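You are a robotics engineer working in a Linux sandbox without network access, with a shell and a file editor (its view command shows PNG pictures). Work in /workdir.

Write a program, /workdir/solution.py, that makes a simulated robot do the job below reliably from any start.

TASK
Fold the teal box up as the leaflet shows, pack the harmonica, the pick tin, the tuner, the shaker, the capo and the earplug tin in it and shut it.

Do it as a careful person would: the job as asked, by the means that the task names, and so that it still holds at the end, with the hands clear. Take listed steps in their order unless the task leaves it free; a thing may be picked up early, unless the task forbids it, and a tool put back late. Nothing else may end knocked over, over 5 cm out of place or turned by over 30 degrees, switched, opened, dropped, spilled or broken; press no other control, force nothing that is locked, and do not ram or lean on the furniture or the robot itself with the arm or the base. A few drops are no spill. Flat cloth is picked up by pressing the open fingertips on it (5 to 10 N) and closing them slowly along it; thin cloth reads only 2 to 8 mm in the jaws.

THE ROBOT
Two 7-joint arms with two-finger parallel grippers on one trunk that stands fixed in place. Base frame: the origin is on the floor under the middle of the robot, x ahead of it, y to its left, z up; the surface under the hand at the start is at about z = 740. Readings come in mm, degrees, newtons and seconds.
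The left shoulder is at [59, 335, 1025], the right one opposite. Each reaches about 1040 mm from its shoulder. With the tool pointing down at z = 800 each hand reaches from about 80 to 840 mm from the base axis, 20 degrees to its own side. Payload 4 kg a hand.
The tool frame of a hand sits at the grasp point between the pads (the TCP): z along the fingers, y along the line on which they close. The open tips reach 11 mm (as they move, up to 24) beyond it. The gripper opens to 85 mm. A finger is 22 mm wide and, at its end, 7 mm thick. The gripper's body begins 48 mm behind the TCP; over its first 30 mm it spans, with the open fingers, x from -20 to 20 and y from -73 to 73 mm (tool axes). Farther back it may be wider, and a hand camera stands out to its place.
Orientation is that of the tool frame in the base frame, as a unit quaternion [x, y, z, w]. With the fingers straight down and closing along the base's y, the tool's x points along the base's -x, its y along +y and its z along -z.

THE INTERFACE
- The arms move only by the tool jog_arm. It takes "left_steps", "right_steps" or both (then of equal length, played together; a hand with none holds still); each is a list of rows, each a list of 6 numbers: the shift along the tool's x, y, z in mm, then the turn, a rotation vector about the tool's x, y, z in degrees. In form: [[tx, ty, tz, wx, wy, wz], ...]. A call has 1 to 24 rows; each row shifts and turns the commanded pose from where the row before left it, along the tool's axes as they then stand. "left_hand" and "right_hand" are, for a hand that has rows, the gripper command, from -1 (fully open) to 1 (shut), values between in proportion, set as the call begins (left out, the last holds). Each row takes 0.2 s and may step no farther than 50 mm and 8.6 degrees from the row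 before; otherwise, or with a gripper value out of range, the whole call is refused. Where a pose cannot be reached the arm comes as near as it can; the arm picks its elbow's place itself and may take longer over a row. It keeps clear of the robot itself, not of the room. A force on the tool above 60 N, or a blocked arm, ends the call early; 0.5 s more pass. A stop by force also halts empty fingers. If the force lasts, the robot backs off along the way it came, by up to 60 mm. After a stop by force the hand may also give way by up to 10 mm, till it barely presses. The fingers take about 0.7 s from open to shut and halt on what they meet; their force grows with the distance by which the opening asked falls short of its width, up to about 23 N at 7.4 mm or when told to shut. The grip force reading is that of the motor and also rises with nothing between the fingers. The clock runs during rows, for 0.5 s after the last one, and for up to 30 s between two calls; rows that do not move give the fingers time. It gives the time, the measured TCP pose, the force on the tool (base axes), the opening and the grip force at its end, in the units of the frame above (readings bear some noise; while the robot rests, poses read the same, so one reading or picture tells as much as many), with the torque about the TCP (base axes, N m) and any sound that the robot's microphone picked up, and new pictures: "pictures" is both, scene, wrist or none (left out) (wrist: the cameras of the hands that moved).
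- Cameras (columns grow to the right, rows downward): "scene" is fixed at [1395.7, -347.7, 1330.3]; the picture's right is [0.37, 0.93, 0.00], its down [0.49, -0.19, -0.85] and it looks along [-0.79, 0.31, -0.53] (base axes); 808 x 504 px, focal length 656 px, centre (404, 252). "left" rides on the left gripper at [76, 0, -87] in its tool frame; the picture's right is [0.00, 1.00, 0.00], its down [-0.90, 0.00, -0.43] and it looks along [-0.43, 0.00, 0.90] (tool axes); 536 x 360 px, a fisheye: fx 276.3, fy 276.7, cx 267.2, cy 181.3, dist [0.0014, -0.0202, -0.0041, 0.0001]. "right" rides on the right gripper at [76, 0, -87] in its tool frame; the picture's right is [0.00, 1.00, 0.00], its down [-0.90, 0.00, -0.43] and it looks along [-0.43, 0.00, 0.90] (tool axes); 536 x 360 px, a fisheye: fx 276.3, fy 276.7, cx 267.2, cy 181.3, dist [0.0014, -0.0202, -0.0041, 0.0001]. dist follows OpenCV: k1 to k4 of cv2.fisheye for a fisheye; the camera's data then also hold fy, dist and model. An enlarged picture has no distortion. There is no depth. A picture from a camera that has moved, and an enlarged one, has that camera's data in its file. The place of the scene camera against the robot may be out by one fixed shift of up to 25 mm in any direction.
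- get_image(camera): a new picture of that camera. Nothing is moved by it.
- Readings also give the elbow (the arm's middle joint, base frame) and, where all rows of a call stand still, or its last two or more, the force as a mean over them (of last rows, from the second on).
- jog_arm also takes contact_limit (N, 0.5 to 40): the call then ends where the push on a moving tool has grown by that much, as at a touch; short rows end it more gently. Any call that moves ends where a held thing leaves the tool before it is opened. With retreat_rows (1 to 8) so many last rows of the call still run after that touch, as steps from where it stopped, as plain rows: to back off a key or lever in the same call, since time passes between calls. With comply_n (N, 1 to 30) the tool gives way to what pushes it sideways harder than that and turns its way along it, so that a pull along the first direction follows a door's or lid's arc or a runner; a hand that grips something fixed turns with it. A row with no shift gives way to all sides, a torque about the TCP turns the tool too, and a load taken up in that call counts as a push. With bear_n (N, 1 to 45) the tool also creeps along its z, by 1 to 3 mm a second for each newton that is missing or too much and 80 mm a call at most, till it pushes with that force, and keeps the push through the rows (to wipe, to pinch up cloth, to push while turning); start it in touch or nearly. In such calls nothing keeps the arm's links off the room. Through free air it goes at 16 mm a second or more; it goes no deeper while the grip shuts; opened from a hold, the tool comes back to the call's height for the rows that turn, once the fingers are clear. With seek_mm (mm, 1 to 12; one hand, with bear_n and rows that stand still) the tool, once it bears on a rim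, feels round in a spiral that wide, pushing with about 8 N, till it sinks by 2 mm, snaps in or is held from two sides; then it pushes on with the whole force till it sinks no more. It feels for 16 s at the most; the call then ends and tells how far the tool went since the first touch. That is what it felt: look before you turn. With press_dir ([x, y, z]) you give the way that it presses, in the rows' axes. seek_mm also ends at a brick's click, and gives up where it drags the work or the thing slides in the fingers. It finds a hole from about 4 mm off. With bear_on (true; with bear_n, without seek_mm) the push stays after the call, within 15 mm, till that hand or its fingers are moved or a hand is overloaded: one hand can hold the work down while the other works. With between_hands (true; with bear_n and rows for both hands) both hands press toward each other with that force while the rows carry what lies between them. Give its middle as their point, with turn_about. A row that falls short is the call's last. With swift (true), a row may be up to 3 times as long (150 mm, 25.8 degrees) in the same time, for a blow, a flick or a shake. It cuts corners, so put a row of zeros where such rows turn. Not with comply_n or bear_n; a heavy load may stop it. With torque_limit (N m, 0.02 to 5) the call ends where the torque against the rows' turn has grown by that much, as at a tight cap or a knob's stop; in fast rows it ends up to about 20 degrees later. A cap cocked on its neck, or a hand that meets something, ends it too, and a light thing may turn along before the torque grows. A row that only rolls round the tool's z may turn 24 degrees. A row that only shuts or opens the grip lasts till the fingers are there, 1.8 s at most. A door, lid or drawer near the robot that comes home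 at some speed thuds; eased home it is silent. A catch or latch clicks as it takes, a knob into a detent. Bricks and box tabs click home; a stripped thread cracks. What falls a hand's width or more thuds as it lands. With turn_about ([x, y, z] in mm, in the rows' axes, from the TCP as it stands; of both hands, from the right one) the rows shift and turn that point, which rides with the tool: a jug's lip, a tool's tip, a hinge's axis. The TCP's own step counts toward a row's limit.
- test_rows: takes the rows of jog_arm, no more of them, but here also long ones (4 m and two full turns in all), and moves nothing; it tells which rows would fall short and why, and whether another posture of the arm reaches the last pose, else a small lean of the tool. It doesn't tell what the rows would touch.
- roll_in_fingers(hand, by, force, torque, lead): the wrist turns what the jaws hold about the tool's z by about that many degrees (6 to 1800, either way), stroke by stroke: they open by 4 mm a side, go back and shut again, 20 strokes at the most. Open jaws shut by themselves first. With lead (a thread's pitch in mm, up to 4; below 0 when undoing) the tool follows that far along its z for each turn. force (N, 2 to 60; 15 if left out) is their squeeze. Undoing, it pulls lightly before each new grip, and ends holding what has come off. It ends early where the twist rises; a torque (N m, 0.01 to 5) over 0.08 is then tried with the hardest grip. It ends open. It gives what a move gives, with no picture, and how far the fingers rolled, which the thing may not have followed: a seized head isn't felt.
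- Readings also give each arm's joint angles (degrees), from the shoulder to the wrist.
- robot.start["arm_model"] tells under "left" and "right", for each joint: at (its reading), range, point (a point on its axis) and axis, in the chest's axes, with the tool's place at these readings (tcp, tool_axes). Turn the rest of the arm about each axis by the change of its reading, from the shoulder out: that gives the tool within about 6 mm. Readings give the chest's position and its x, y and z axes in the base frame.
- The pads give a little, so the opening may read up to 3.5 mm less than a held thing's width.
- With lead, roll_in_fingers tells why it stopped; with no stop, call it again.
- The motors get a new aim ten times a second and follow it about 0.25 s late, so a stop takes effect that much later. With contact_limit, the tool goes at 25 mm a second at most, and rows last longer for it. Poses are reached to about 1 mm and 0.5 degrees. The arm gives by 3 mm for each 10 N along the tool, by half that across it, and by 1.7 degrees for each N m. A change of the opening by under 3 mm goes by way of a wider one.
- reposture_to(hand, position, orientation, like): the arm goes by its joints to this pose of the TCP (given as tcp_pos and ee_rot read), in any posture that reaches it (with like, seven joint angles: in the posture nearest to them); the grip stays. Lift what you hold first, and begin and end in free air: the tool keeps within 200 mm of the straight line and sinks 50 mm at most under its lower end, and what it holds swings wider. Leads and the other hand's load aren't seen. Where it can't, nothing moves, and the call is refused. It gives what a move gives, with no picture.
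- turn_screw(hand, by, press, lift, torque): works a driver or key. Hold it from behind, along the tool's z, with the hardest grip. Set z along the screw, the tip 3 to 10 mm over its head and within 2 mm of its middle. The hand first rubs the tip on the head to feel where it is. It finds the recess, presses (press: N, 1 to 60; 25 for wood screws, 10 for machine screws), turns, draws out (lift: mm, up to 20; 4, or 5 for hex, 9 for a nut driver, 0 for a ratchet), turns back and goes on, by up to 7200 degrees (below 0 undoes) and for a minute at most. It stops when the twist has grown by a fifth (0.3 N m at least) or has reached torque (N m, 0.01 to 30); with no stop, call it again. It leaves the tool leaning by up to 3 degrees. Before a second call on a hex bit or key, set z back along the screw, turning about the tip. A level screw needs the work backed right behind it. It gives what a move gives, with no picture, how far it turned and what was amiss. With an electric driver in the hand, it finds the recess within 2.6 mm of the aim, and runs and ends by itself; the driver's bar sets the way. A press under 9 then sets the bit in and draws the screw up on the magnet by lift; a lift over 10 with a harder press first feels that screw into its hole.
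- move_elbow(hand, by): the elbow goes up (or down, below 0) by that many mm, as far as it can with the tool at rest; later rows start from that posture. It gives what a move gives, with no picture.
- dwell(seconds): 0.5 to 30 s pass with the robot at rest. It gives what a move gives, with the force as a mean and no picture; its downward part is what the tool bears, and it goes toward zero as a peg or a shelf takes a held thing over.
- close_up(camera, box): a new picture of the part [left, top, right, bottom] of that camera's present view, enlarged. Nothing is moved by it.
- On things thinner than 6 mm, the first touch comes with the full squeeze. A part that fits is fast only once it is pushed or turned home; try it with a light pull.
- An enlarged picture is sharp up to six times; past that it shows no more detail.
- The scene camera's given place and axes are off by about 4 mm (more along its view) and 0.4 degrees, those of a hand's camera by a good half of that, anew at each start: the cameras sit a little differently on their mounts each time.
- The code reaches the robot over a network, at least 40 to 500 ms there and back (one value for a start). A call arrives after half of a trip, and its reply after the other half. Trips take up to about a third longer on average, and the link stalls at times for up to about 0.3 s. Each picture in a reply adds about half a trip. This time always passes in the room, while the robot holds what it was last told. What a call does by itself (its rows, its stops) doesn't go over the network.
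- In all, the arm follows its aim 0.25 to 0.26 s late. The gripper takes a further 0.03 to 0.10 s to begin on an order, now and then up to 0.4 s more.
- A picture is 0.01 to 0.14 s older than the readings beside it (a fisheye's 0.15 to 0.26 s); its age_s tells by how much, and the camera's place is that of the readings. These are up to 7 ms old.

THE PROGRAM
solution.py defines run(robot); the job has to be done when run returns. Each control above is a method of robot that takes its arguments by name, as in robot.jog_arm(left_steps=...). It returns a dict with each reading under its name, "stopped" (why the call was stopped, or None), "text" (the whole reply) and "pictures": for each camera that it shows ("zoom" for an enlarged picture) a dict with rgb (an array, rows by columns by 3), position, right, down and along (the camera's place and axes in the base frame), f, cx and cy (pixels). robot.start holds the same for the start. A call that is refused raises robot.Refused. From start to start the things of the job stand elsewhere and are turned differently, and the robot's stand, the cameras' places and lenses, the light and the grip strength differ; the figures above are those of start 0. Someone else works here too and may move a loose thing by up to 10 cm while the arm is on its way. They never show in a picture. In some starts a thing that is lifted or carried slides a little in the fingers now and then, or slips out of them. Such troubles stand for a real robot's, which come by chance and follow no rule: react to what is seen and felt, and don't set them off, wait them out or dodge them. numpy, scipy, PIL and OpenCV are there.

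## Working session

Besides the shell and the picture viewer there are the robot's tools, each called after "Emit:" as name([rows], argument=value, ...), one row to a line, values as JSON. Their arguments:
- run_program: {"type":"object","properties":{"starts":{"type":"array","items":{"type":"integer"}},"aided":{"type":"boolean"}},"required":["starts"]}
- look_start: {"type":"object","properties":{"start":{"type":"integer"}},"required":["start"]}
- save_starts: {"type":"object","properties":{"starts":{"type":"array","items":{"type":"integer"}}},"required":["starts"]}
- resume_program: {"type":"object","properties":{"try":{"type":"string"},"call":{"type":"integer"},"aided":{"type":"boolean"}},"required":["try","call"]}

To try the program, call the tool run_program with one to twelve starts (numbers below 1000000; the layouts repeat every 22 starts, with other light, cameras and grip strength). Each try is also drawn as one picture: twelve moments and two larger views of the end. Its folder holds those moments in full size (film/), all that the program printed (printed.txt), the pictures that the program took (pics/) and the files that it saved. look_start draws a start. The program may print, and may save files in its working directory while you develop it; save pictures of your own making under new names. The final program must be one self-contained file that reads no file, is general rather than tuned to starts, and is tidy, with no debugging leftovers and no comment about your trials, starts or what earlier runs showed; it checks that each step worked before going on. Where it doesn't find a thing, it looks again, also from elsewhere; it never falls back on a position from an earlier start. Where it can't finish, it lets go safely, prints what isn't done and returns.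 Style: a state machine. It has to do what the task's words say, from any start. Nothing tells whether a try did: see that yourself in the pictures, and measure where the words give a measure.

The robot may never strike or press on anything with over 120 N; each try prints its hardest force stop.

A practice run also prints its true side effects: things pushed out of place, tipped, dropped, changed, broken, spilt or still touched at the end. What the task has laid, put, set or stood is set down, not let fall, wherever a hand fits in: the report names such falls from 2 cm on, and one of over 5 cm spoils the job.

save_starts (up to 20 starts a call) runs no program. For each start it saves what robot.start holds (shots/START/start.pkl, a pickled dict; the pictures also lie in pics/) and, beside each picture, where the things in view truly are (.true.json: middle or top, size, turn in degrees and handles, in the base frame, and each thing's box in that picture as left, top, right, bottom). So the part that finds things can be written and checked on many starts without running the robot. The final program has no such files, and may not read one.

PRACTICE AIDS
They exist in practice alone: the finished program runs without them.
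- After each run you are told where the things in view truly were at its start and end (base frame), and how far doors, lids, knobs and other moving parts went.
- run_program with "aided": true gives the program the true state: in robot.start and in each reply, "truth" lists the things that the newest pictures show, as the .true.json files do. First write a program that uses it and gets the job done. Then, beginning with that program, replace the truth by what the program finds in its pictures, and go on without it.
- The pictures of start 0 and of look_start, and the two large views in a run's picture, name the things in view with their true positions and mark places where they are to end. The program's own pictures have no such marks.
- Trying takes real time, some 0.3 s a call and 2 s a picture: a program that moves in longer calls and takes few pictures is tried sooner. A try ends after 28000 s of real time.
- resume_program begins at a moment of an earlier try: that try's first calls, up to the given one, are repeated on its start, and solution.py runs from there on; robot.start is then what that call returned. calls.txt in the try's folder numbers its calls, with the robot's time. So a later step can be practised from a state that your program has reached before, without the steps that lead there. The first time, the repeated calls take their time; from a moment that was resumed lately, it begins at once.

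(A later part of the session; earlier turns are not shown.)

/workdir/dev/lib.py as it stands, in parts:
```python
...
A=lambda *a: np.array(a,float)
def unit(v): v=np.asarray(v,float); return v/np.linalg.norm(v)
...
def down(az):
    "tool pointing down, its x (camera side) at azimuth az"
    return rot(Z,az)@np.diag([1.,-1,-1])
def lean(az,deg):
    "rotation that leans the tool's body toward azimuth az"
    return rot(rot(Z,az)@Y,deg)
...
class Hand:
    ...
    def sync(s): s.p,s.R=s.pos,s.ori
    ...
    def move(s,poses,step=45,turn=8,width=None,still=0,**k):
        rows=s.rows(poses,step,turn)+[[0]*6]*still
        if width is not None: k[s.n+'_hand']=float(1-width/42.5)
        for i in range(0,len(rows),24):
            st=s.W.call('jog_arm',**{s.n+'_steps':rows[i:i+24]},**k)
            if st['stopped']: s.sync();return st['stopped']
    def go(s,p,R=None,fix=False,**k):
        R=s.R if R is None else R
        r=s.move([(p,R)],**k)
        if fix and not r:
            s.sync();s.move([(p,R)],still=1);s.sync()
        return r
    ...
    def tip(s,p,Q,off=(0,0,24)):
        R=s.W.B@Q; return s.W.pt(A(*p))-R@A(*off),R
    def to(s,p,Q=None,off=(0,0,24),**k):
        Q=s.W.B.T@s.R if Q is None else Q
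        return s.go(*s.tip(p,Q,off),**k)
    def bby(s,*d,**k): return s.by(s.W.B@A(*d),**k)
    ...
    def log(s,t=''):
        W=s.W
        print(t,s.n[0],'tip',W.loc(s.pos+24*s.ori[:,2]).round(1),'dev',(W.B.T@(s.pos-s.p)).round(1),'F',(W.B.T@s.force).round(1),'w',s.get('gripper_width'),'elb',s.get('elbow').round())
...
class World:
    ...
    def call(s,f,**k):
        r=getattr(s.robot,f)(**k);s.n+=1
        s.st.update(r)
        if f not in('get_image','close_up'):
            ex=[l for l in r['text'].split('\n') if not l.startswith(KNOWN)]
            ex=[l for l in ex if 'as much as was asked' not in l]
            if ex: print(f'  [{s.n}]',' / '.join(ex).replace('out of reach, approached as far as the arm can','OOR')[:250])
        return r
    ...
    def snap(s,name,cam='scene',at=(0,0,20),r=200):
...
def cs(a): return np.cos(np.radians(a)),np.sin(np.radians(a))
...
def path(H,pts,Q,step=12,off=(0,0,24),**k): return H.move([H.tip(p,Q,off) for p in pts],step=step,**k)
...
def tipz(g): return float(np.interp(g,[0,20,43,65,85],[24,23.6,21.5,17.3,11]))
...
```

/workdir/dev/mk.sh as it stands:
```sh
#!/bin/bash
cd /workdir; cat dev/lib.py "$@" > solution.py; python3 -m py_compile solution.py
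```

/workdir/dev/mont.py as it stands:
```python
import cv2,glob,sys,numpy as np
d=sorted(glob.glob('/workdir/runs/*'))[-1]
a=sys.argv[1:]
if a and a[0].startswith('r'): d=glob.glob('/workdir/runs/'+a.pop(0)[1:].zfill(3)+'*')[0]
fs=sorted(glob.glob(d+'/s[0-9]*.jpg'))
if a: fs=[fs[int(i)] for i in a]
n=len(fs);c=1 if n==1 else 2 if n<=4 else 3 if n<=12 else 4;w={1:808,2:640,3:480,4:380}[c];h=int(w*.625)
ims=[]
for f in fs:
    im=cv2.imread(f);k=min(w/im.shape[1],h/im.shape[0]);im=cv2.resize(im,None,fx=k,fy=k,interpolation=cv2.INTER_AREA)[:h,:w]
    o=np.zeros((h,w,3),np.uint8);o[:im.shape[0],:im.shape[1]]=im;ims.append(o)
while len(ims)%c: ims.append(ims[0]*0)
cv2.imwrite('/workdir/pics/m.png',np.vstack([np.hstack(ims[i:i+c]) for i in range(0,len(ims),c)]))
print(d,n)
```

```bash
cd /workdir; cat runs/028_start19/printed.txt; python3 dev/mont.py r28; for e in 4 5 9 10 11 14; do echo "## e$e"; cat dev/e$e.py; done
```

```text
hold r tip [ -2.1 -73.8  47.6] dev [0. 0. 0.] F [-1.1 -2.2 22.8] w 0.0 elb [ 334. -309. 1342.]
 l tip [ -0.  266.3  13.1] dev [-0.2  3.6  0.4] F [-1.2  5.2  2.4] w 0.1 elb [ 379.  400. 1291.]
#11 flap [540.0, -60.0, 741.0] -6.0 0 {'lf': 81.4, 'wt': 90.1, 'fw': 89.4, 'iw': 89.0, 'rfe': 89.6, 'rlw': 96.7, 'llw': 90.1}
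 l tip [  1.2 123.9 138.2] dev [ 1.  -0.5  4. ] F [ 0.  -0.3  3.4] w 0.1 elb [ 342.  322. 1338.]
#13 p1 [540.0, -60.0, 741.0] -6.0 0 {'wt': 90.1, 'lf': 73.3, 'fw': 89.4, 'iw': 89.0, 'rfe': 89.6, 'l': 86.6, 'rlw': 96.7, 'llw': 90.1}
#15 rel [540.0, -60.0, 741.0] -6.0 0 {'wt': 90.1, 'fw': 89.5, 'iw': 89.0, 'lf': 51.4, 'rfe': 89.6, 'ls': 89.2, 'rs': 89.2, 'l': 39.9}
 l tip [  0.7 228.   55.3] dev [ 0.6 -0.3  1. ] F [-0.6  0.  -1. ] w 0.1 elb [ 350.  293. 1327.]
#19 behind [540.0, -60.0, 741.0] -6.0 0 {'wt': 90.1, 'lf': 51.4, 'fw': 89.5, 'iw': 89.0, 'l': 39.9, 'rfe': 89.6, 'rlw': 96.7, 'llw': 90.0}
 l tip [  0.6 133.5  20.8] dev [0.5 2.2 1. ] F [0.2 4.3 1.5] w 0.1 elb [ 386.  303. 1289.]
#21 low [540.0, -60.0, 741.0] -6.0 0 {'wt': 90.1, 'l': 77.7, 'fw': 89.5, 'iw': 89.1, 'bw': 2.6, 'rfe': 89.7, 'rlw': 96.6, 'rbe': 82.2}
 l tip [  0.9 111.4  55.4] dev [0.9 4.5 0.9] F [-0.9  7.6  0.6] w 0.1 elb [ 358.  260. 1315.]
#23 sp [541.0, -60.0, 747.0] -6.0 5 {'wt': 90.1, 'l': 82.7, 'fw': 90.5, 'iw': 89.1, 'bw': 28.2, 'rfe': 90.8, 'rbe': 82.7, 'lbe': 91.3}
 l tip [ 1.1 55.1 62.7] dev [1.1 0.1 2.2] F [-0.4  1.   1.3] w 0.1 elb [ 335.  205. 1314.]
#25 sp [541.0, -60.0, 741.0] -6.0 0 {'wt': 90.0, 'fw': 90.4, 'lf': 50.8, 'l': 67.1, 'iw': 89.1, 'bw': 84.3, 'rfe': 89.8, 'rbe': 89.1}
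 l tip [ 1.  39.5 75.5] dev [0.8 0.1 2.5] F [-0.1  0.7  0.5] w 0.1 elb [ 338.  209. 1320.]
#27 147 [541.0, -60.0, 741.0] -6.0 0 {'wt': 90.0, 'l': 65.0, 'fw': 90.4, 'iw': 89.1, 'lf': 50.8, 'bw': 82.9, 'rfe': 89.9, 'rlw': 96.3}
 l tip [ 0.9 33.6 68.3] dev [ 0.7 -0.6  1.9] F [0.7 0.8 1.2] w 0.1 elb [ 338.  204. 1315.]
#31 158 [540.0, -61.0, 741.0] -6.0 0 {'l': 71.4, 'lf': 50.7, 'bw': 84.5, 'wt': 89.7, 'rbe': 89.2, 'lbe': 89.2, 'rlw': 96.0, 'fw': 89.4}
 r tip [  0.3 -81.5  80.7] dev [0.3 0.1 0.2] F [-0.6 -0.7  0. ] w 0.0 elb [ 318. -316. 1357.]
#33 push [540.0, -60.0, 741.0] -6.0 0 {'lf': 56.8, 'l': 72.0, 'wt': 89.7, 'bw': 84.6, 'fw': 89.4, 'iw': 89.5, 'rbe': 89.2, 'lbe': 89.2}
 r tip [ -0.1 -64.1  70.9] dev [-0.2  0.5 -0.6] F [-0.2 -0.4  0.9] w 0.0 elb [ 325. -308. 1352.]
 l tip [ 0.8 33.9 68.1] dev [ 0.6 -0.3  1.7] F [0.5 1.1 0.4] w 0.1 elb [ 338.  204. 1315.]
#35 push2 [541.0, -48.0, 741.0] -6.0 0 {'lf': 60.6, 'l': 76.8, 'wt': 89.7, 'fw': 89.4, 'iw': 89.5, 'bw': 85.5, 'rfe': 89.6, 'rlw': 95.7}
 r tip [  0.1 -67.9  56.9] dev [ 0.  -0.3 -0.6] F [-0.6  0.3  1.5] w 0.0 elb [ 335. -308. 1344.]
 l tip [ 1.5 29.6 63.4] dev [ 1.3 -0.8  2.6] F [-0.4  0.5  0.7] w 0.1 elb [ 339.  203. 1310.]
#37 in [542.0, -48.0, 741.0] -6.0 0 {'lf': 54.3, 'l': 81.7, 'wt': 89.7, 'fw': 89.4, 'iw': 89.5, 'bw': 87.4, 'rfe': 89.6, 'rbe': 89.4}
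/workdir/runs/028_start19 12
## e4
def run(robot):
    W=World(robot);L,R=W.L,W.R
    L.grip(0);R.grip(0)
    QL=lean(90,10)@down(0);QR=lean(-90,10)@down(0)
    L.jump(*L.tip((0,200,150),QL));R.jump(*R.tip((0,-40,150),QR))
    L.to((0,200,7),QL,fix=True);R.to((0,-40,7),QR,fix=True)
    both(W,(L.p,L.R),(R.p,R.R),4,bear_n=8)
    W.o=A(535,-65,740);W.B=np.eye(3)
    both(W,L.tip((0,200,7),QL),R.tip((0,-40,7),QR),16,bear_n=8);L.log();R.log()
    both(W,(L.p+90*Z,L.R),(R.p+90*Z,R.R),5);L.sync();R.sync()
    W.snap('drag')
    R.to((-160,0,100),down(0))
    QH=lean(90,22)@down(0)
    L.to((0,45,60),QH);L.hold((0,45),QH,35)
    side(R,-1);W.snap('near');L.log()
    path(R,[(-135,-100,90),(160,-100,90)],down(0),step=45)
    side(R,1);W.snap('far');L.log()
    for s in (1,-1):
        at=ear(R,s,-1);W.snap('ear')
        R.move([at(a) for a in (140,115,90,70)]+[at(70,80)],step=20);W.snap('rel')
## e5
def run(robot):
    W=World(robot);L,R=W.L,W.R
    for s in (1,-1):
        overbend(R,s);W.snap('rel')
        ear(R,s,-1)
    sn=lambda n:W.snap(n,at=(0,-90,20),r=140)
    Q=down(-90)
    R.to((-100,-190,80),down(0))
    lift(R,(0,-71.5),(0,-1),97.5,Q,F=8,stages=(10,25,45));sn('front')
## e9
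def rollover(H):
    W=H.W;sn=lambda n:W.snap(n,at=(0,-60,20),r=130)
    def P(v,w,a,g): return H.tip((0,v,w),lean(-90,a)@down(0),(0,g/2,tipz(g)))
    H.go(*P(-150,90,30,46),width=46)
    H.go(*P(-150,32,55,46),fix=True)
    H.move([P(-110,32,55,46),P(-74,35,55,46)],step=8);H.log('up');sn('up')
    for v,w,a,g in [(-74,32,38,43),(-74,28,24,39),(-74,22,10,34),(-74,14,0,28),(-74,13,0,16)]:
        r=H.go(*P(v,w,a,g),width=g,turn=4,step=4,contact_limit=25);H.log(f'a{a}');sn(f'a{a}')
        if r: return
    H.grip(0);H.log('pinch');sn('pinch')
    H.grip(30);H.bby(0,0,90);sn('rel')
def run(robot):
    W=World(robot);L,R=W.L,W.R
    sn=lambda n:W.snap(n,at=(0,-100,20),r=120)
    unhold(L,20);QH=lean(90,20)@down(90);L.to((0,25,40),QH);L.hold((0,25),QH,35)
    Q=down(-90)
    path(R,[(0,-185,8),(0,-150,10),(0,-128,28),(0,-107,30)],Q,step=8)
    path(R,[(0,-125,35),(0,-165,35)],Q,step=12);sn('rel')
    R.to((0,-165,4),Q);R.to((0,-141,4),Q,fix=True)
    H=R;d=-Y;F=16;r=50
    H.bby(0,0,-6,step=1,contact_limit=2)
    H.move([(H.p+.3*Z,None)],still=4,bear_n=F,press_dir=list(H.R.T@W.B@-d));H.log('bear');sn('bear')
    a0=0
    for a in (15,35,55):
        t=np.radians(np.linspace(a0,a,7));a0=a
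        P=[(H.p+W.B@(r*(np.cos(x)-np.cos(t[0]))*d+r*(np.sin(x)-np.sin(t[0]))*Z),None) for x in t[1:]]
        m=t.mean()
        H.move(P,bear_n=F,press_dir=list(H.R.T@W.B@-(np.cos(m)*d+np.sin(m)*Z)))
    H.log('lifted');H.sync();sn('lift')
    R.bby(0,-38,8,step=10);R.sync();sn('rel')
    rollover(R)
## e10
def run(robot):
    W=World(robot);L,H=W.L,W.R
    sn=lambda n:W.snap(n,at=(0,-60,20),r=130)
    def P(v,w,a,g): return H.tip((0,v,w),lean(-90,a)@down(0),(0,g/2,tipz(g)))
    for v,w,a,g in [(-77,29,24,39),(-77,26,16,36),(-76,22,8,33),(-74,14,0,28),(-74,13,0,16)]:
        for i in range(3):
            r=H.go(*P(v,w,a,g),width=g,turn=4,step=4,contact_limit=25)
            if not r or 'held' not in r: break
        H.log(f'a{a}');sn(f'a{a}')
        if r: return
    H.grip(0);H.log('pinch');sn('pinch')
    H.grip(30);H.bby(0,0,90);sn('rel')
## e11
def bear(H,s,amax=150,L=54):
    def at(a,w=22,r=L-14,gap=0):
        c,n=cs(a);o=11*abs(c)+11*abs(n)*(a>20)*.8+1.5+gap;o=min(o,14+gap)
        return H.tip((s*(97-r*n+o*c),(68.2+r*c+o*n),w),down(0))
    H.go(*at(0,85,gap=12));H.go(*at(0,gap=12))
    H.move([at(a) for a in np.linspace(0,amax,14)],step=15,still=10);H.log('ear');H.W.snap('emax',at=(s*60,70,20),r=130)
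    H.move([at(a) for a in (120,100,80,60)],step=15)
    H.go(*at(55,85));H.W.snap('up',at=(s*60,70,20),r=130)
def flap(H,hinge,d,r,Q,Q2,shift=(0,0,0)):
    W=H.W;sn=lambda n:W.snap(n,at=(*hinge,20),r=130)
    lift(H,hinge,d,r,Q,F=16);sn('lift')
    d=A(*d,0);h=A(*hinge,0)
    H.bby(*(30*d+8*Z),step=10);H.sync()
    path(H,[h+(r+14)*d+7*Z,h+30*d+8*Z,h+10*d+22*Z],Q,step=10)
    h=h+shift
    path(H,[h-8*d+24*Z,h-22*d+18*Z,h-24*d+5*Z],Q2,step=6,still=10);H.log('flat');sn('flat');W.call('dwell',seconds=4)
    path(H,[h-20*d+25*Z,h-0*d+32*Z,h+20*d+32*Z,h+20*d+80*Z],Q2,step=12);sn('rel')
def run(robot):
    W=World(robot);L,R=W.L,W.R
    R.to((0,-67,65),down(-90),width=0,fix=True)
    R.move([],still=8,bear_n=25);R.log('top');print(W.st['text']);W.snap('top',at=(0,-60,20),r=130)
    R.sync();R.bby(0,0,40);unhold(L)
    L.to((130,110,100),down(0))
    QH=lean(-90,15)@down(0);R.to((0,-15,80),QH);R.hold((0,-15),QH,25)
    bear(L,1);L.to((0,150,100));L.to((-130,150,100));bear(L,-1)
    L.to((-150,190,90));unhold(R,60)
    QH=lean(-90,35)@down(0);R.to((0,175,90),QH);R.hold((0,175),QH,35)
    flap(L,(-91.9,190),(-1,0),38.8,down(0),lean(180,20)@down(0),(0,10,0))
    L.to((-110,290,100),down(-45));L.to((0,300,90),down(-90))
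    flap(L,(0,251.6),(0,1),38.4,down(-90),lean(90,20)@down(-90))
    L.to((110,290,100),down(-45));L.to((150,200,90),down(0))
    flap(L,(91.9,195),(1,0),38.8,down(0),down(0),(0,15,0))
## e14
def lidpose(H,b,t,lam,s=108,deep=0):
    cb,sb=cs(b);ct,st=cs(t);cl,sl=cs(lam)
    n=A(0,st,-ct);x=A(0,cl,-sl)
    c=A(0,71.5+47.1*cb,2+47.1*sb)+s*A(0,ct,st)+(1.5-deep+22*max(0,-x@n))*n
    return H.tip(c,lean(90,lam)@down(90),(-11,0,24))
def wing(H,hinge,d,r,Q,Q2,shift=(0,0,0)):
    W=H.W;sn=lambda n:W.snap(n,at=(*hinge,20),r=130)
    lift(H,hinge,d,r,Q,F=13,stages=(20,50))
    d=A(*d,0);h=A(*hinge,0)
    H.bby(*(30*d+8*Z),step=15);H.sync()
    path(H,[h+(r+14)*d+7*Z,h+30*d+8*Z,h+10*d+22*Z],Q,step=15)
    h=h+shift
    path(H,[h-8*d+24*Z,h-22*d+18*Z]+[h-24*d+5*Z]*18+[h-20*d+25*Z],Q2,step=25,turn=8.5)
    path(H,[h-0*d+32*Z,h+20*d+32*Z,h+20*d+80*Z],Q2,step=15);sn('rel')
def run(robot):
    W=World(robot);L,R=W.L,W.R
    wing(L,(-91.9,190),(-1,0),38.8,down(0),lean(180,20)@down(0),(0,10,0))
    L.to((-110,280,100),down(-45));L.to((0,300,90),down(-90))
    sn=lambda n:W.snap(n,at=(0,250,20),r=130);Q=down(-90)
    lift(L,(0,251.6),(0,1),38.4,Q,F=15,stages=(20,50));L.bby(0,30,8,step=15);L.sync()
    path(L,[(0,304,7),(0,282,8),(0,262,22),(0,255,24)],Q,step=12,still=8);sn('110');L.log()
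    path(L,[(0,290,24),(0,290,80)],Q,step=20);sn('rel')
    L.to((110,280,100),down(-45));L.to((150,200,90),down(0))
    wing(L,(91.9,195),(1,0),38.8,down(0),down(0),(0,15,0))
    L.to((120,260,110),down(30));unhold(R,80)
    R.to((0,-60,110),lean(-90,20)@down(-45));W.snap('pre')
    QH=lean(-90,20)@down(-90);R.to((0,-76,58),QH,fix=True)
    d=unit(-Z+.33*unit((A(59,-335,0)-R.p)*A(1,1,0)))
    R.move([],still=6,bear_n=25,bear_on=True,press_dir=list(R.R.T@d));R.sync();R.log('hold')
    L.to((0,272,110),down(90))
    sn=lambda n:W.snap(n,at=(0,100,60),r=200)
    lift(L,(0,118.6),(0,1),134.5,down(90),F=9,stages=(8,25,52),gap=22);sn('lift')
    for seg in ([(0,55,125,0),(0,70,120,10),(0,78,90,22),(0,80,35,30)],[(25,85,38,30),(50,95,41,25),(75,118,44,20),(90,135,48,20)],[(90,145,70,20),(90,158,80,20)]):
        L.move([lidpose(L,b,t,lam,s) for b,t,s,lam in seg],step=10,turn=5);L.log();sn(str(seg[-1][1]))
```

View /workdir/pics/m.png

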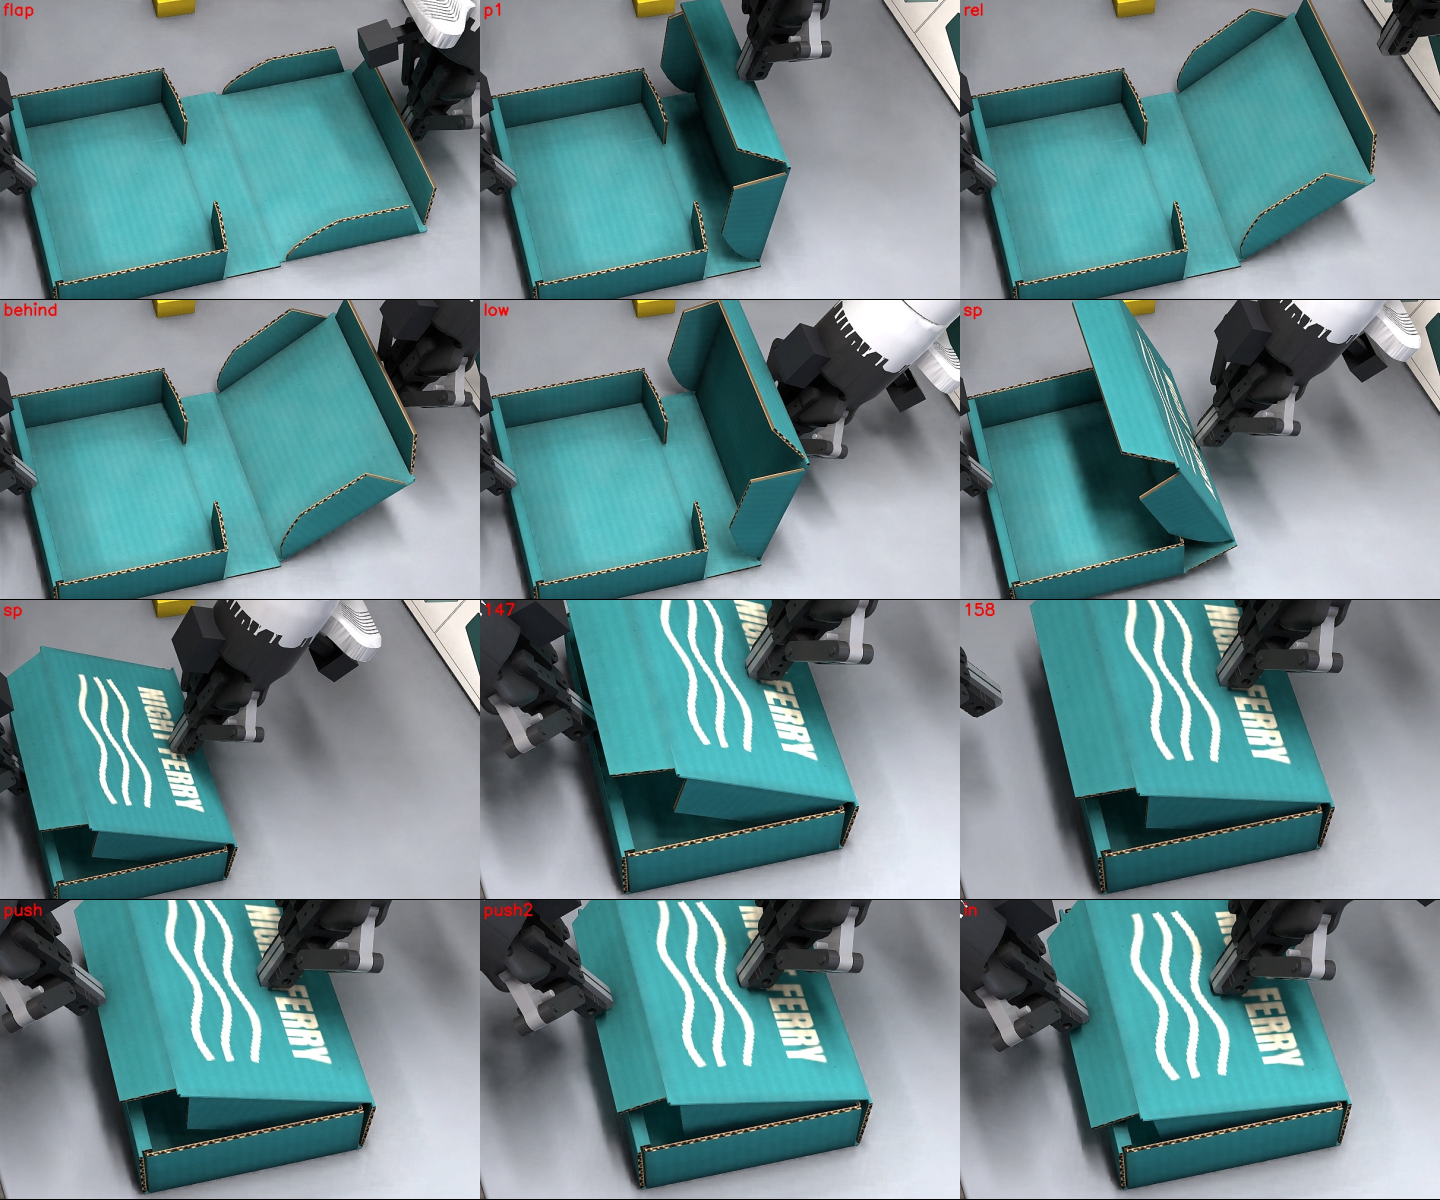

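```bash
cd /workdir; cat > dev/e19.py <<'EOF'
def lidpose(H,b,t,lam,s=108,deep=0):
    cb,sb=cs(b);ct,st=cs(t);cl,sl=cs(lam)
    n=A(0,st,-ct);x=A(0,cl,-sl)
    c=A(0,71.5+47.1*cb,2+47.1*sb)+s*A(0,ct,st)+(1.5-deep+22*max(0,-x@n))*n
    return H.tip(c,lean(90,lam)@down(90),(-11,0,24))
def cage(H,t,f,b=88,g=45,r=25,up=0):
    e=lambda a:A(0,*cs(a))
    T=A(0,71.5,2+up)+47.1*e(b)+133*e(t)+r*e(t+f)+1.5*e(t+f-90)
    d=r*cs(f)[1]+1.5-1.5*cs(f)[0]
    a=np.degrees(np.arcsin(d/g))-(180-t)
    return H.tip(T,lean(-90,a)@down(0),(0,g/2,tipz(g)))
def run(robot):
    W=World(robot);L,R=W.L,W.R;W.track=0
    sn=lambda n:W.snap(n,at=(0,110,70),r=200)
    R.sync();R.bby(0,0,20);R.sync()
    QH=lean(-90,28)@down(-90);R.to((0,-75,56),QH,fix=True)
    d=unit(-Z+.33*unit((A(59,-335,0)-R.p)*A(1,1,0))+.17*W.B@Y)
    R.move([],still=6,bear_n=22,bear_on=True,press_dir=list(R.R.T@d));R.sync();R.log('hold')
    Q=lean(90,15)@down(0);off=(0,4.5,24)
    pol=lambda c,r,a:(0,c+r*cs(a)[0],2+r*cs(a)[1])
    L.to((0,280,100),down(0));L.to((0,287,70),Q,off);L.to((0,285,15),Q,off,fix=True)
    path(L,[(0,252,15)],Q,off=off,step=8);L.log();sn('flap')
    path(L,[pol(118.6,134.5,a) for a in np.linspace(12,72,9)],Q,off=off,step=20,still=3);L.log();sn('p1')
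    path(L,[pol(118.6,r,a) for r,a in((137,58),(142,45),(165,35),(175,35))],Q,off=off,step=20);sn('rel')
    L.to((0,265,140),down(0));L.to((0,265,140),down(90));off=(-11,0,24)
    L.move([L.tip((0,256,48),lean(90,5)@down(90),off),L.tip((0,233,48),lean(90,28)@down(90),off)],step=20);L.log();sn('behind')
    Q=lean(90,28)@down(90)
    # fold on the finger face, 16 mm above the tip
    def fold(b,l): return L.tip(A(0,71.5,2)+47.1*A(0,*cs(b))+133*A(0,*cs(b+l))+A(0,1.5,-.7),Q,(-11,0,8))
    L.move([fold(0,30),fold(4,37),fold(12,39),fold(22,40)],step=12);L.log();sn('b22')
    L.move([lidpose(L,b,b+40,28,s) for b,s in[(30,116),(40,110),(50,98),(60,85)]],step=12);L.log();sn('b60')
    L.move([lidpose(L,b,b+40,28,s) for b,s in[(70,72),(80,60),(91,50)]],step=12,still=8);L.log();sn('b90')
    sn=lambda n:W.snap(n,at=(30,10,70),r=150)
    L.move([lidpose(L,91,t,30,s) for t,s in[(140,51),(150,53)]],step=6);L.log();sn('150')
    R.sync();R.bby(-4,-8,18,step=6);R.sync();R.to((0,-120,110),QH)
    L.move([lidpose(L,90,156,32,54)],step=3,turn=5)
    R.to((0,-110,150),lean(-90,10)@down(0),width=45)
    R.go(*cage(R,155,42,up=25),fix=True);R.go(*cage(R,155,42),step=8);R.log();sn('cage')
    Q=lean(90,25)@down(90)
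    path(L,[(0,50,95),(0,90,70),(0,88,38),(0,74,38)],Q,off=off,step=15);L.log();sn('back')
    R.move([cage(R,155,f) for f in range(50,121,10)],step=4);R.log();L.log();sn('bent')
    R.move([cage(R,t,f) for t,f in((160,119),(164,117),(167,114))],step=4);R.log();L.log();sn('in')
    P=lambda v,w,a:R.tip((0,v,w),lean(-90,a)@down(0),(0,-22.5,tipz(45)))
    R.move([P(-28,71,18),P(-34,66,8),P(-36,56,0)],step=4);R.log();L.log();sn('low')
    R.move([P(-36,47,0)],step=2,still=10);R.log();L.log();sn('home')
    L.bby(0,30,10,step=8);R.bby(0,0,14,step=2);R.bby(0,0,70);L.bby(0,0,80);sn('free')
    W.call('dwell',seconds=20);sn('later')
EOF
dev/mk.sh dev/e19.py
```

```text
(no output)
```

Emit:
resume_program(try="024_start19", call=235, aided=true)

```text
start 19: the program ran to its end; ended at 465 s after 52 calls; force stops 0; side effects: fan box lid is still touched; picture: runs/029_start19/film.png
truly, at the start (base frame, mm): teal box middle [569.0, -30.0, 741.0], turned -14.0 degrees; harmonica middle [315.0, -121.0, 750.0], turned -10.0 degrees; teal box inside top [569.0, -28.0, 743.0], turned -14.0 degrees; pick tin middle [335.0, 191.0, 748.0], turned 82.0 degrees; tuner middle [329.0, 73.0, 751.0], turned -8.0 degrees; shaker middle [753.0, -117.0, 750.0], turned 168.0 degrees; capo middle [846.0, -171.0, 749.0], turned -92.0 degrees; earplug tin middle [778.0, -187.0, 749.0], turned 123.0 degrees; teal box left lid wing middle [507.0, 179.0, 741.0], turned to 0.0 degrees (shut 90.0, open 0.0); leaflet middle [565.0, 384.0, 873.0], turned 0.0 degrees; teal box inner wall middle [533.0, -174.0, 741.0], turned to 0.0 degrees (shut 90.0, open 0.0); teal box wall top middle [540.0, -148.0, 741.0], turned to -0.0 degrees (shut 90.0, open 0.0); teal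 box left back ear middle [475.0, 91.0, 741.0], turned to 0.0 degrees (shut 90.0, open 0.0); teal box lid middle [613.0, 150.0, 741.0], turned to -0.0 degrees (shut 90.0, open 0.0); teal box front wall middle [546.0, -122.0, 741.0], turned to -0.0 degrees (shut 90.0, open 0.0); teal box lid flap middle [634.0, 233.0, 741.0], turned to 0.0 degrees (shut 90.0, open 0.0)
truly, at the end (base frame, mm): teal box middle [539.0, -81.0, 741.0], turned -6.0 degrees; harmonica middle [315.0, -121.0, 750.0], turned -10.0 degrees; teal box inside top [540.0, -80.0, 743.0], turned -6.0 degrees; pick tin middle [335.0, 191.0, 748.0], turned 82.0 degrees; tuner middle [329.0, 73.0, 751.0], turned -8.0 degrees; shaker middle [753.0, -117.0, 750.0], turned 168.0 degrees; capo middle [846.0, -171.0, 749.0], turned -92.0 degrees; earplug tin middle [778.0, -187.0, 749.0], turned 123.0 degrees; teal box lid flap middle [550.0, 27.0, 893.0], turned to 54.3 degrees (shut 90.0, open 0.0); teal box lid middle [551.0, 39.0, 815.0], turned to 79.3 degrees (shut 90.0, open 0.0); teal box wall top middle [533.0, -150.0, 789.0], turned to 90.0 degrees (shut 90.0, open 0.0); teal box left lid wing middle [458.0, 31.0, 818.0], turned to 90.1 degrees (shut 90.0, open 0.0); teal box right lid wing middle [639.0, 13.0, 818.0], turned to 96.7 degrees (shut 90.0, open 0.0); teal box inner wall middle [533.0, -146.0, 765.0], turned to 89.2 degrees (shut 90.0, open 0.0); teal box front wall middle [532.0, -153.0, 765.0], turned to 89.4 degrees (shut 90.0, open 0.0); teal box right front ear middle [600.0, -156.0, 765.0], turned to 89.6 degrees (shut 90.0, open 0.0)
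truly, parts that move: teal box left lid wing turns from 90 (shut) to 0 (open) degrees: 0 at the start, 0 to 106.8 on the way, 90.1 at the end; teal box inner wall turns from 90 (shut) to 0 (open) degrees: 0 at the start, 0 to 89.2 on the way, 89.2 at the end; teal box wall top turns from 90 (shut) to 0 (open) degrees: -0 at the start, -0 to 90.1 on the way, 90 at the end; teal box left back ear turns from 90 (shut) to 0 (open) degrees: 0 at the start, 0 to 167.3 on the way, 101.2 at the end; teal box lid turns from 90 (shut) to 0 (open) degrees: -0 at the start, -0 to 127.5 on the way, 79.3 at the end; teal box front wall turns from 90 (shut) to 0 (open) degrees: -0 at the start, -0 to 90 on the way, 89.4 at the end; teal box lid flap turns from 90 (shut) to 0 (open) degrees: 0 at the start, 0 to 99.3 on the way, 54.3 at the end; teal box left side turns from 90 (shut) to 0 (open) degrees: 89.2 at the start, 89.2 to 89.2 on the way, 89.2 at the end
 48.4 84.1] dev [-0.3 -0.3  1.5] F [0.2 0.5 1.6] w 0.1 elb [ 339.  232. 1324.]
#25 b90 [541.0, -60.0, 741.0] -6.0 0 {'wt': 90.1, 'fw': 89.5, 'iw': 89.1, 'l': 124.7, 'lf': 54.0, 'rfe': 89.6, 'llw': 106.8, 'rlw': 111.6}
 l tip [ 1.  34.3 74.5] dev [ 0.9 -0.6  3. ] F [-1.   0.8  4.5] w 0.1 elb [ 350.  231. 1311.]
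#27 150 [541.0, -60.0, 741.0] -6.0 0 {'wt': 90.1, 'l': 127.5, 'fw': 89.5, 'iw': 89.1, 'lf': 54.0, 'rfe': 89.6, 'bw': 18.2, 'rlw': 110.3}
 r tip [ -0.7 -49.8  94.8] dev [-0.8 -0.4 -0.7] F [ 0.2  0.6 -0.9] w 45.5 elb [ 304. -212. 1348.]
#35 cage [541.0, -61.0, 741.0] -6.0 0 {'l': 127.5, 'lf': 54.0, 'wt': 90.0, 'bw': 20.1, 'iw': 89.1, 'fw': 89.4, 'rlw': 109.6, 'llw': 106.2}
 l tip [ 0.1 82.8 34.1] dev [-0.  -1.1  0.7] F [-1.1  1.2 -0.4] w 0.1 elb [ 357.  235. 1304.]
#37 back [539.0, -77.0, 741.0] -6.0 0 {'l': 125.9, 'lf': 59.7, 'bw': 9.4, 'wt': 90.0, 'iw': 89.1, 'llw': 103.7, 'fw': 89.4, 'rlw': 107.7}
 r tip [ -0.  -24.9  80.8] dev [-0.1 -0.9  0.6] F [-0.6 -1.1  3. ] w 47.2 elb [ 314. -237. 1348.]
 l tip [ 0.3 83.1 34.6] dev [ 0.1 -0.8  1.2] F [0.8 1.8 0.3] w 0.1 elb [ 359.  236. 1307.]
#39 bent [540.0, -76.0, 741.0] -6.0 0 {'lf': 87.0, 'l': 127.0, 'bw': 5.8, 'wt': 90.0, 'iw': 89.1, 'fw': 89.4, 'llw': 103.0, 'rlw': 107.2}
 r tip [ -0.5 -32.   60.8] dev [-0.6 -0.9  1.3] F [ 1.  -2.2  4.5] w 48.4 elb [ 336. -315. 1342.]
 l tip [ 0.  83.  33.8] dev [-0.  -0.9  0.4] F [-0.5  1.   0.1] w 0.1 elb [ 360.  233. 1302.]
#41 in [540.0, -73.0, 741.0] -6.0 0 {'lf': 88.1, 'l': 127.3, 'bw': 16.5, 'wt': 90.0, 'iw': 89.1, 'fw': 89.4, 'rfe': 89.6, 'llw': 103.1}
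 r tip [  0.2 -60.2  53.3] dev [ 0.1 -1.7  0.2] F [-0.4 -2.2  1.6] w 45.2 elb [ 316. -215. 1336.]
 l tip [ 0.3 83.2 34. ] dev [ 0.1 -0.7  0.6] F [0.2 1.1 2.1] w 0.1 elb [ 360.  233. 1302.]
#43 low [540.0, -74.0, 741.0] -6.0 0 {'wt': 90.0, 'l': 127.2, 'lf': 93.9, 'bw': 14.8, 'iw': 89.1, 'fw': 89.4, 'rfe': 89.6, 'llw': 103.1}
 r tip [ -0.1 -58.9  47.4] dev [-0.3 -0.2  3.3] F [-1.6 -1.6  7.8] w 45.6 elb [ 324. -212. 1334.]
 l tip [ 0.2 83.3 34.4] dev [ 0.  -0.6  1. ] F [0.2 2.9 0.9] w 0.1 elb [ 360.  233. 1302.]
#45 home [540.0, -75.0, 741.0] -6.0 0 {'wt': 90.0, 'l': 126.9, 'iw': 89.1, 'bw': 9.7, 'lf': 88.7, 'fw': 89.4, 'rfe': 89.6, 'llw': 103.0}
#50 free [539.0, -81.0, 741.0] -6.0 0 {'lf': 54.3, 'l': 79.4, 'wt': 90.0, 'llw': 90.1, 'rlw': 96.7, 'iw': 89.1, 'fw': 89.4, 'rfe': 89.6}
#52 later [539.0, -81.0, 741.0] -6.0 0 {'lf': 54.3, 'l': 79.3, 'wt': 90.0, 'llw': 90.1, 'rlw': 96.7, 'iw': 89.2, 'fw': 89.4, 'rfe': 89.6}
```

```bash
cd /workdir; python3 dev/mont.py; cat $(ls -d runs/* | tail -1)/printed.txt | head -24
```

```text
/workdir/runs/029_start19 16
hold r tip [ -2.1 -73.8  47.6] dev [0. 0. 0.] F [-1.1 -2.2 22.8] w 0.0 elb [ 334. -309. 1342.]
 l tip [ -0.5 258.5  14.2] dev [-0.6  2.1  0.4] F [-0.   5.   1.8] w 0.1 elb [ 368.  339. 1307.]
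#11 flap [540.0, -60.0, 741.0] -6.0 0 {'lf': 99.3, 'wt': 90.1, 'fw': 89.4, 'iw': 89.0, 'rfe': 89.6, 'rlw': 96.7, 'llw': 90.1}
 l tip [  0.3 164.6 131.5] dev [0.2 0.1 2.8] F [0.8 2.9 3.2] w 0.1 elb [ 315.  291. 1356.]
#13 p1 [540.0, -60.0, 741.0] -6.0 0 {'lf': 80.3, 'wt': 90.1, 'fw': 89.5, 'iw': 89.0, 'rfe': 89.6, 'l': 65.6, 'rlw': 96.7, 'llw': 90.1}
#15 rel [540.0, -60.0, 741.0] -6.0 0 {'wt': 90.1, 'fw': 89.5, 'iw': 89.0, 'lf': 54.1, 'rfe': 89.6, 'l': 28.1, 'ls': 89.2, 'rs': 89.2}
 l tip [  0.5 242.3  42.3] dev [ 0.3 -0.5 -0.5] F [ 0.7 -0.4 -0.1] w 0.1 elb [ 370.  338. 1311.]
#19 behind [540.0, -60.0, 742.0] -6.0 0 {'lf': 54.1, 'wt': 90.1, 'fw': 89.5, 'iw': 89.0, 'l': 28.1, 'rfe': 89.6, 'rlw': 96.7, 'llw': 90.0}
 l tip [ -0.1 180.6 117.5] dev [-0.3 -0.8  0.4] F [-1.5  0.5  0.2] w 0.1 elb [ 327.  301. 1346.]
#21 b22 [540.0, -60.0, 744.0] -6.0 2 {'wt': 90.1, 'lf': 54.0, 'fw': 90.0, 'iw': 89.0, 'l': 52.9, 'rfe': 90.1, 'rlw': 96.7, 'llw': 90.0}
 l tip [  0.4  94.  124.5] dev [0.1 2.4 2.9] F [-2.7  7.3  5.4] w 0.1 elb [ 320.  260. 1349.]
#23 b60 [541.0, -59.0, 742.0] -6.0 1 {'wt': 90.1, 'lf': 54.0, 'fw': 89.5, 'iw': 89.1, 'l': 92.0, 'rfe': 89.6, 'rlw': 96.7, 'llw': 90.1}
 l tip [-0.1 48.4 84.1] dev [-0.3 -0.3  1.5] F [0.2 0.5 1.6] w 0.1 elb [ 339.  232. 1324.]
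#25 b90 [541.0, -60.0, 741.0] -6.0 0 {'wt': 90.1, 'fw': 89.5, 'iw': 89.1, 'l': 124.7, 'lf': 54.0, 'rfe': 89.6, 'llw': 106.8, 'rlw': 111.6}
 l tip [ 1.  34.3 74.5] dev [ 0.9 -0.6  3. ] F [-1.   0.8  4.5] w 0.1 elb [ 350.  231. 1311.]
#27 150 [541.0, -60.0, 741.0] -6.0 0 {'wt': 90.1, 'l': 127.5, 'fw': 89.5, 'iw': 89.1, 'lf': 54.0, 'rfe': 89.6, 'bw': 18.2, 'rlw': 110.3}
 r tip [ -0.7 -49.8  94.8] dev [-0.8 -0.4 -0.7] F [ 0.2  0.6 -0.9] w 45.5 elb [ 304. -212. 1348.]
#35 cage [541.0, -61.0, 741.0] -6.0 0 {'l': 127.5, 'lf': 54.0, 'wt': 90.0, 'bw': 20.1, 'iw': 89.1, 'fw': 89.4, 'rlw': 109.6, 'llw': 106.2}
 l tip [ 0.1 82.8 34.1] dev [-0.  -1.1  0.7] F [-1.1  1.2 -0.4] w 0.1 elb [ 357.  235. 1304.]
#37 back [539.0, -77.0, 741.0] -6.0 0 {'l': 125.9, 'lf': 59.7, 'bw': 9.4, 'wt': 90.0, 'iw': 89.1, 'llw': 103.7, 'fw': 89.4, 'rlw': 107.7}
 r tip [ -0.  -24.9  80.8] dev [-0.1 -0.9  0.6] F [-0.6 -1.1  3. ] w 47.2 elb [ 314. -237. 1348.]
 l tip [ 0.3 83.1 34.6] dev [ 0.1 -0.8  1.2] F [0.8 1.8 0.3] w 0.1 elb [ 359.  236. 1307.]
#39 bent [540.0, -76.0, 741.0] -6.0 0 {'lf': 87.0, 'l': 127.0, 'bw': 5.8, 'wt': 90.0, 'iw': 89.1, 'fw': 89.4, 'llw': 103.0, 'rlw': 107.2}
 r tip [ -0.5 -32.   60.8] dev [-0.6 -0.9  1.3] F [ 1.  -2.2  4.5] w 48.4 elb [ 336. -315. 1342.]
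```

View /workdir/pics/m.png

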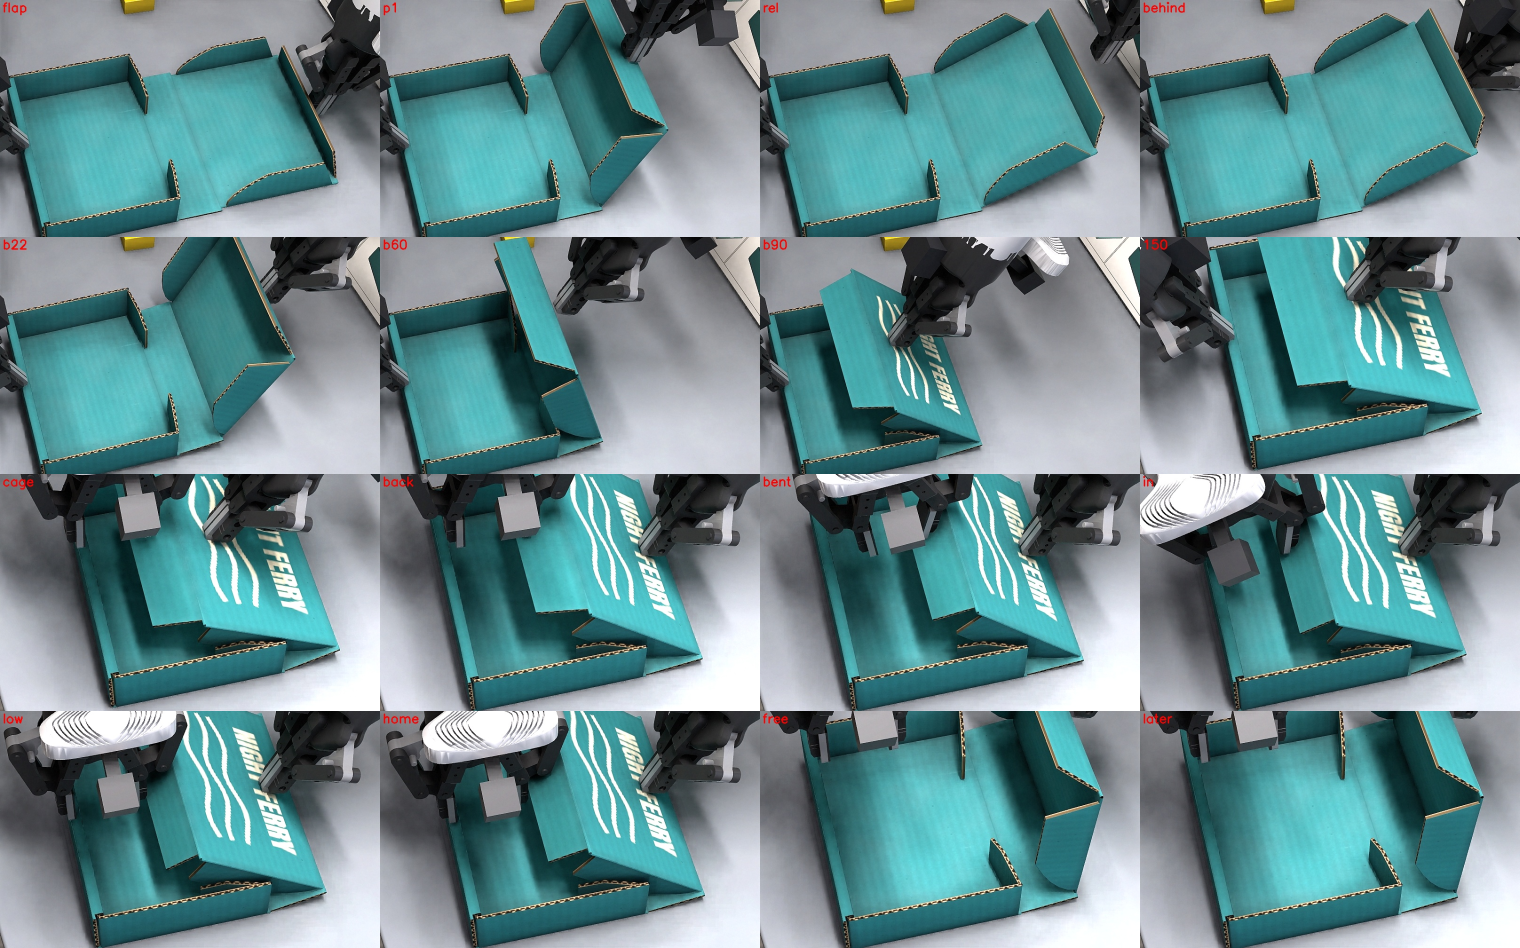

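```bash
cd /workdir
python3 - <<'EOF'
s=open('dev/e19.py').read()
i=s.index("    R.sync();R.bby(0,0,20)");j=s.index("    sn=lambda n:W.snap(n,at=(30,10,70),r=150)")
new='''    QH=lean(-90,28)@down(-90);off=(-11,0,24)
    pol=lambda c,r,a:(0,c+r*cs(a)[0],2+r*cs(a)[1])
    Q=lean(90,28)@down(90)
    def fold(l): return L.tip(A(0,118.6,2)+133*A(0,*cs(l))+A(0,1.5,-.7),Q,(-11,0,8))
    L.move([fold(30),fold(45),fold(58)]+[lidpose(L,0,t,lam,s) for t,s,lam in[(68,114,30),(79,100,33),(82,18,35)]],step=12,turn=5);L.log();sn('low')
    for seg in ([(59,36,33),(67,50,31)],[(74,66,29)],[(78,80,28)],[(82,96,28),(88,117,28)]):
        L.move([L.tip(pol(71.5,r,a),lean(90,lam)@down(90),off) for r,a,lam in seg],step=8);L.log();sn('sp')
'''
s=s[:i]+new+s[j:]
s=s.replace("for t,s in[(140,51),(150,53)]","for t,s in[(150,56)]").replace("lidpose(L,90,156,32,54)","lidpose(L,90,156,32,58)")
open('dev/e20.py','w').write(s)
EOF
dev/mk.sh dev/e20.py
```

```text
(no output)
```

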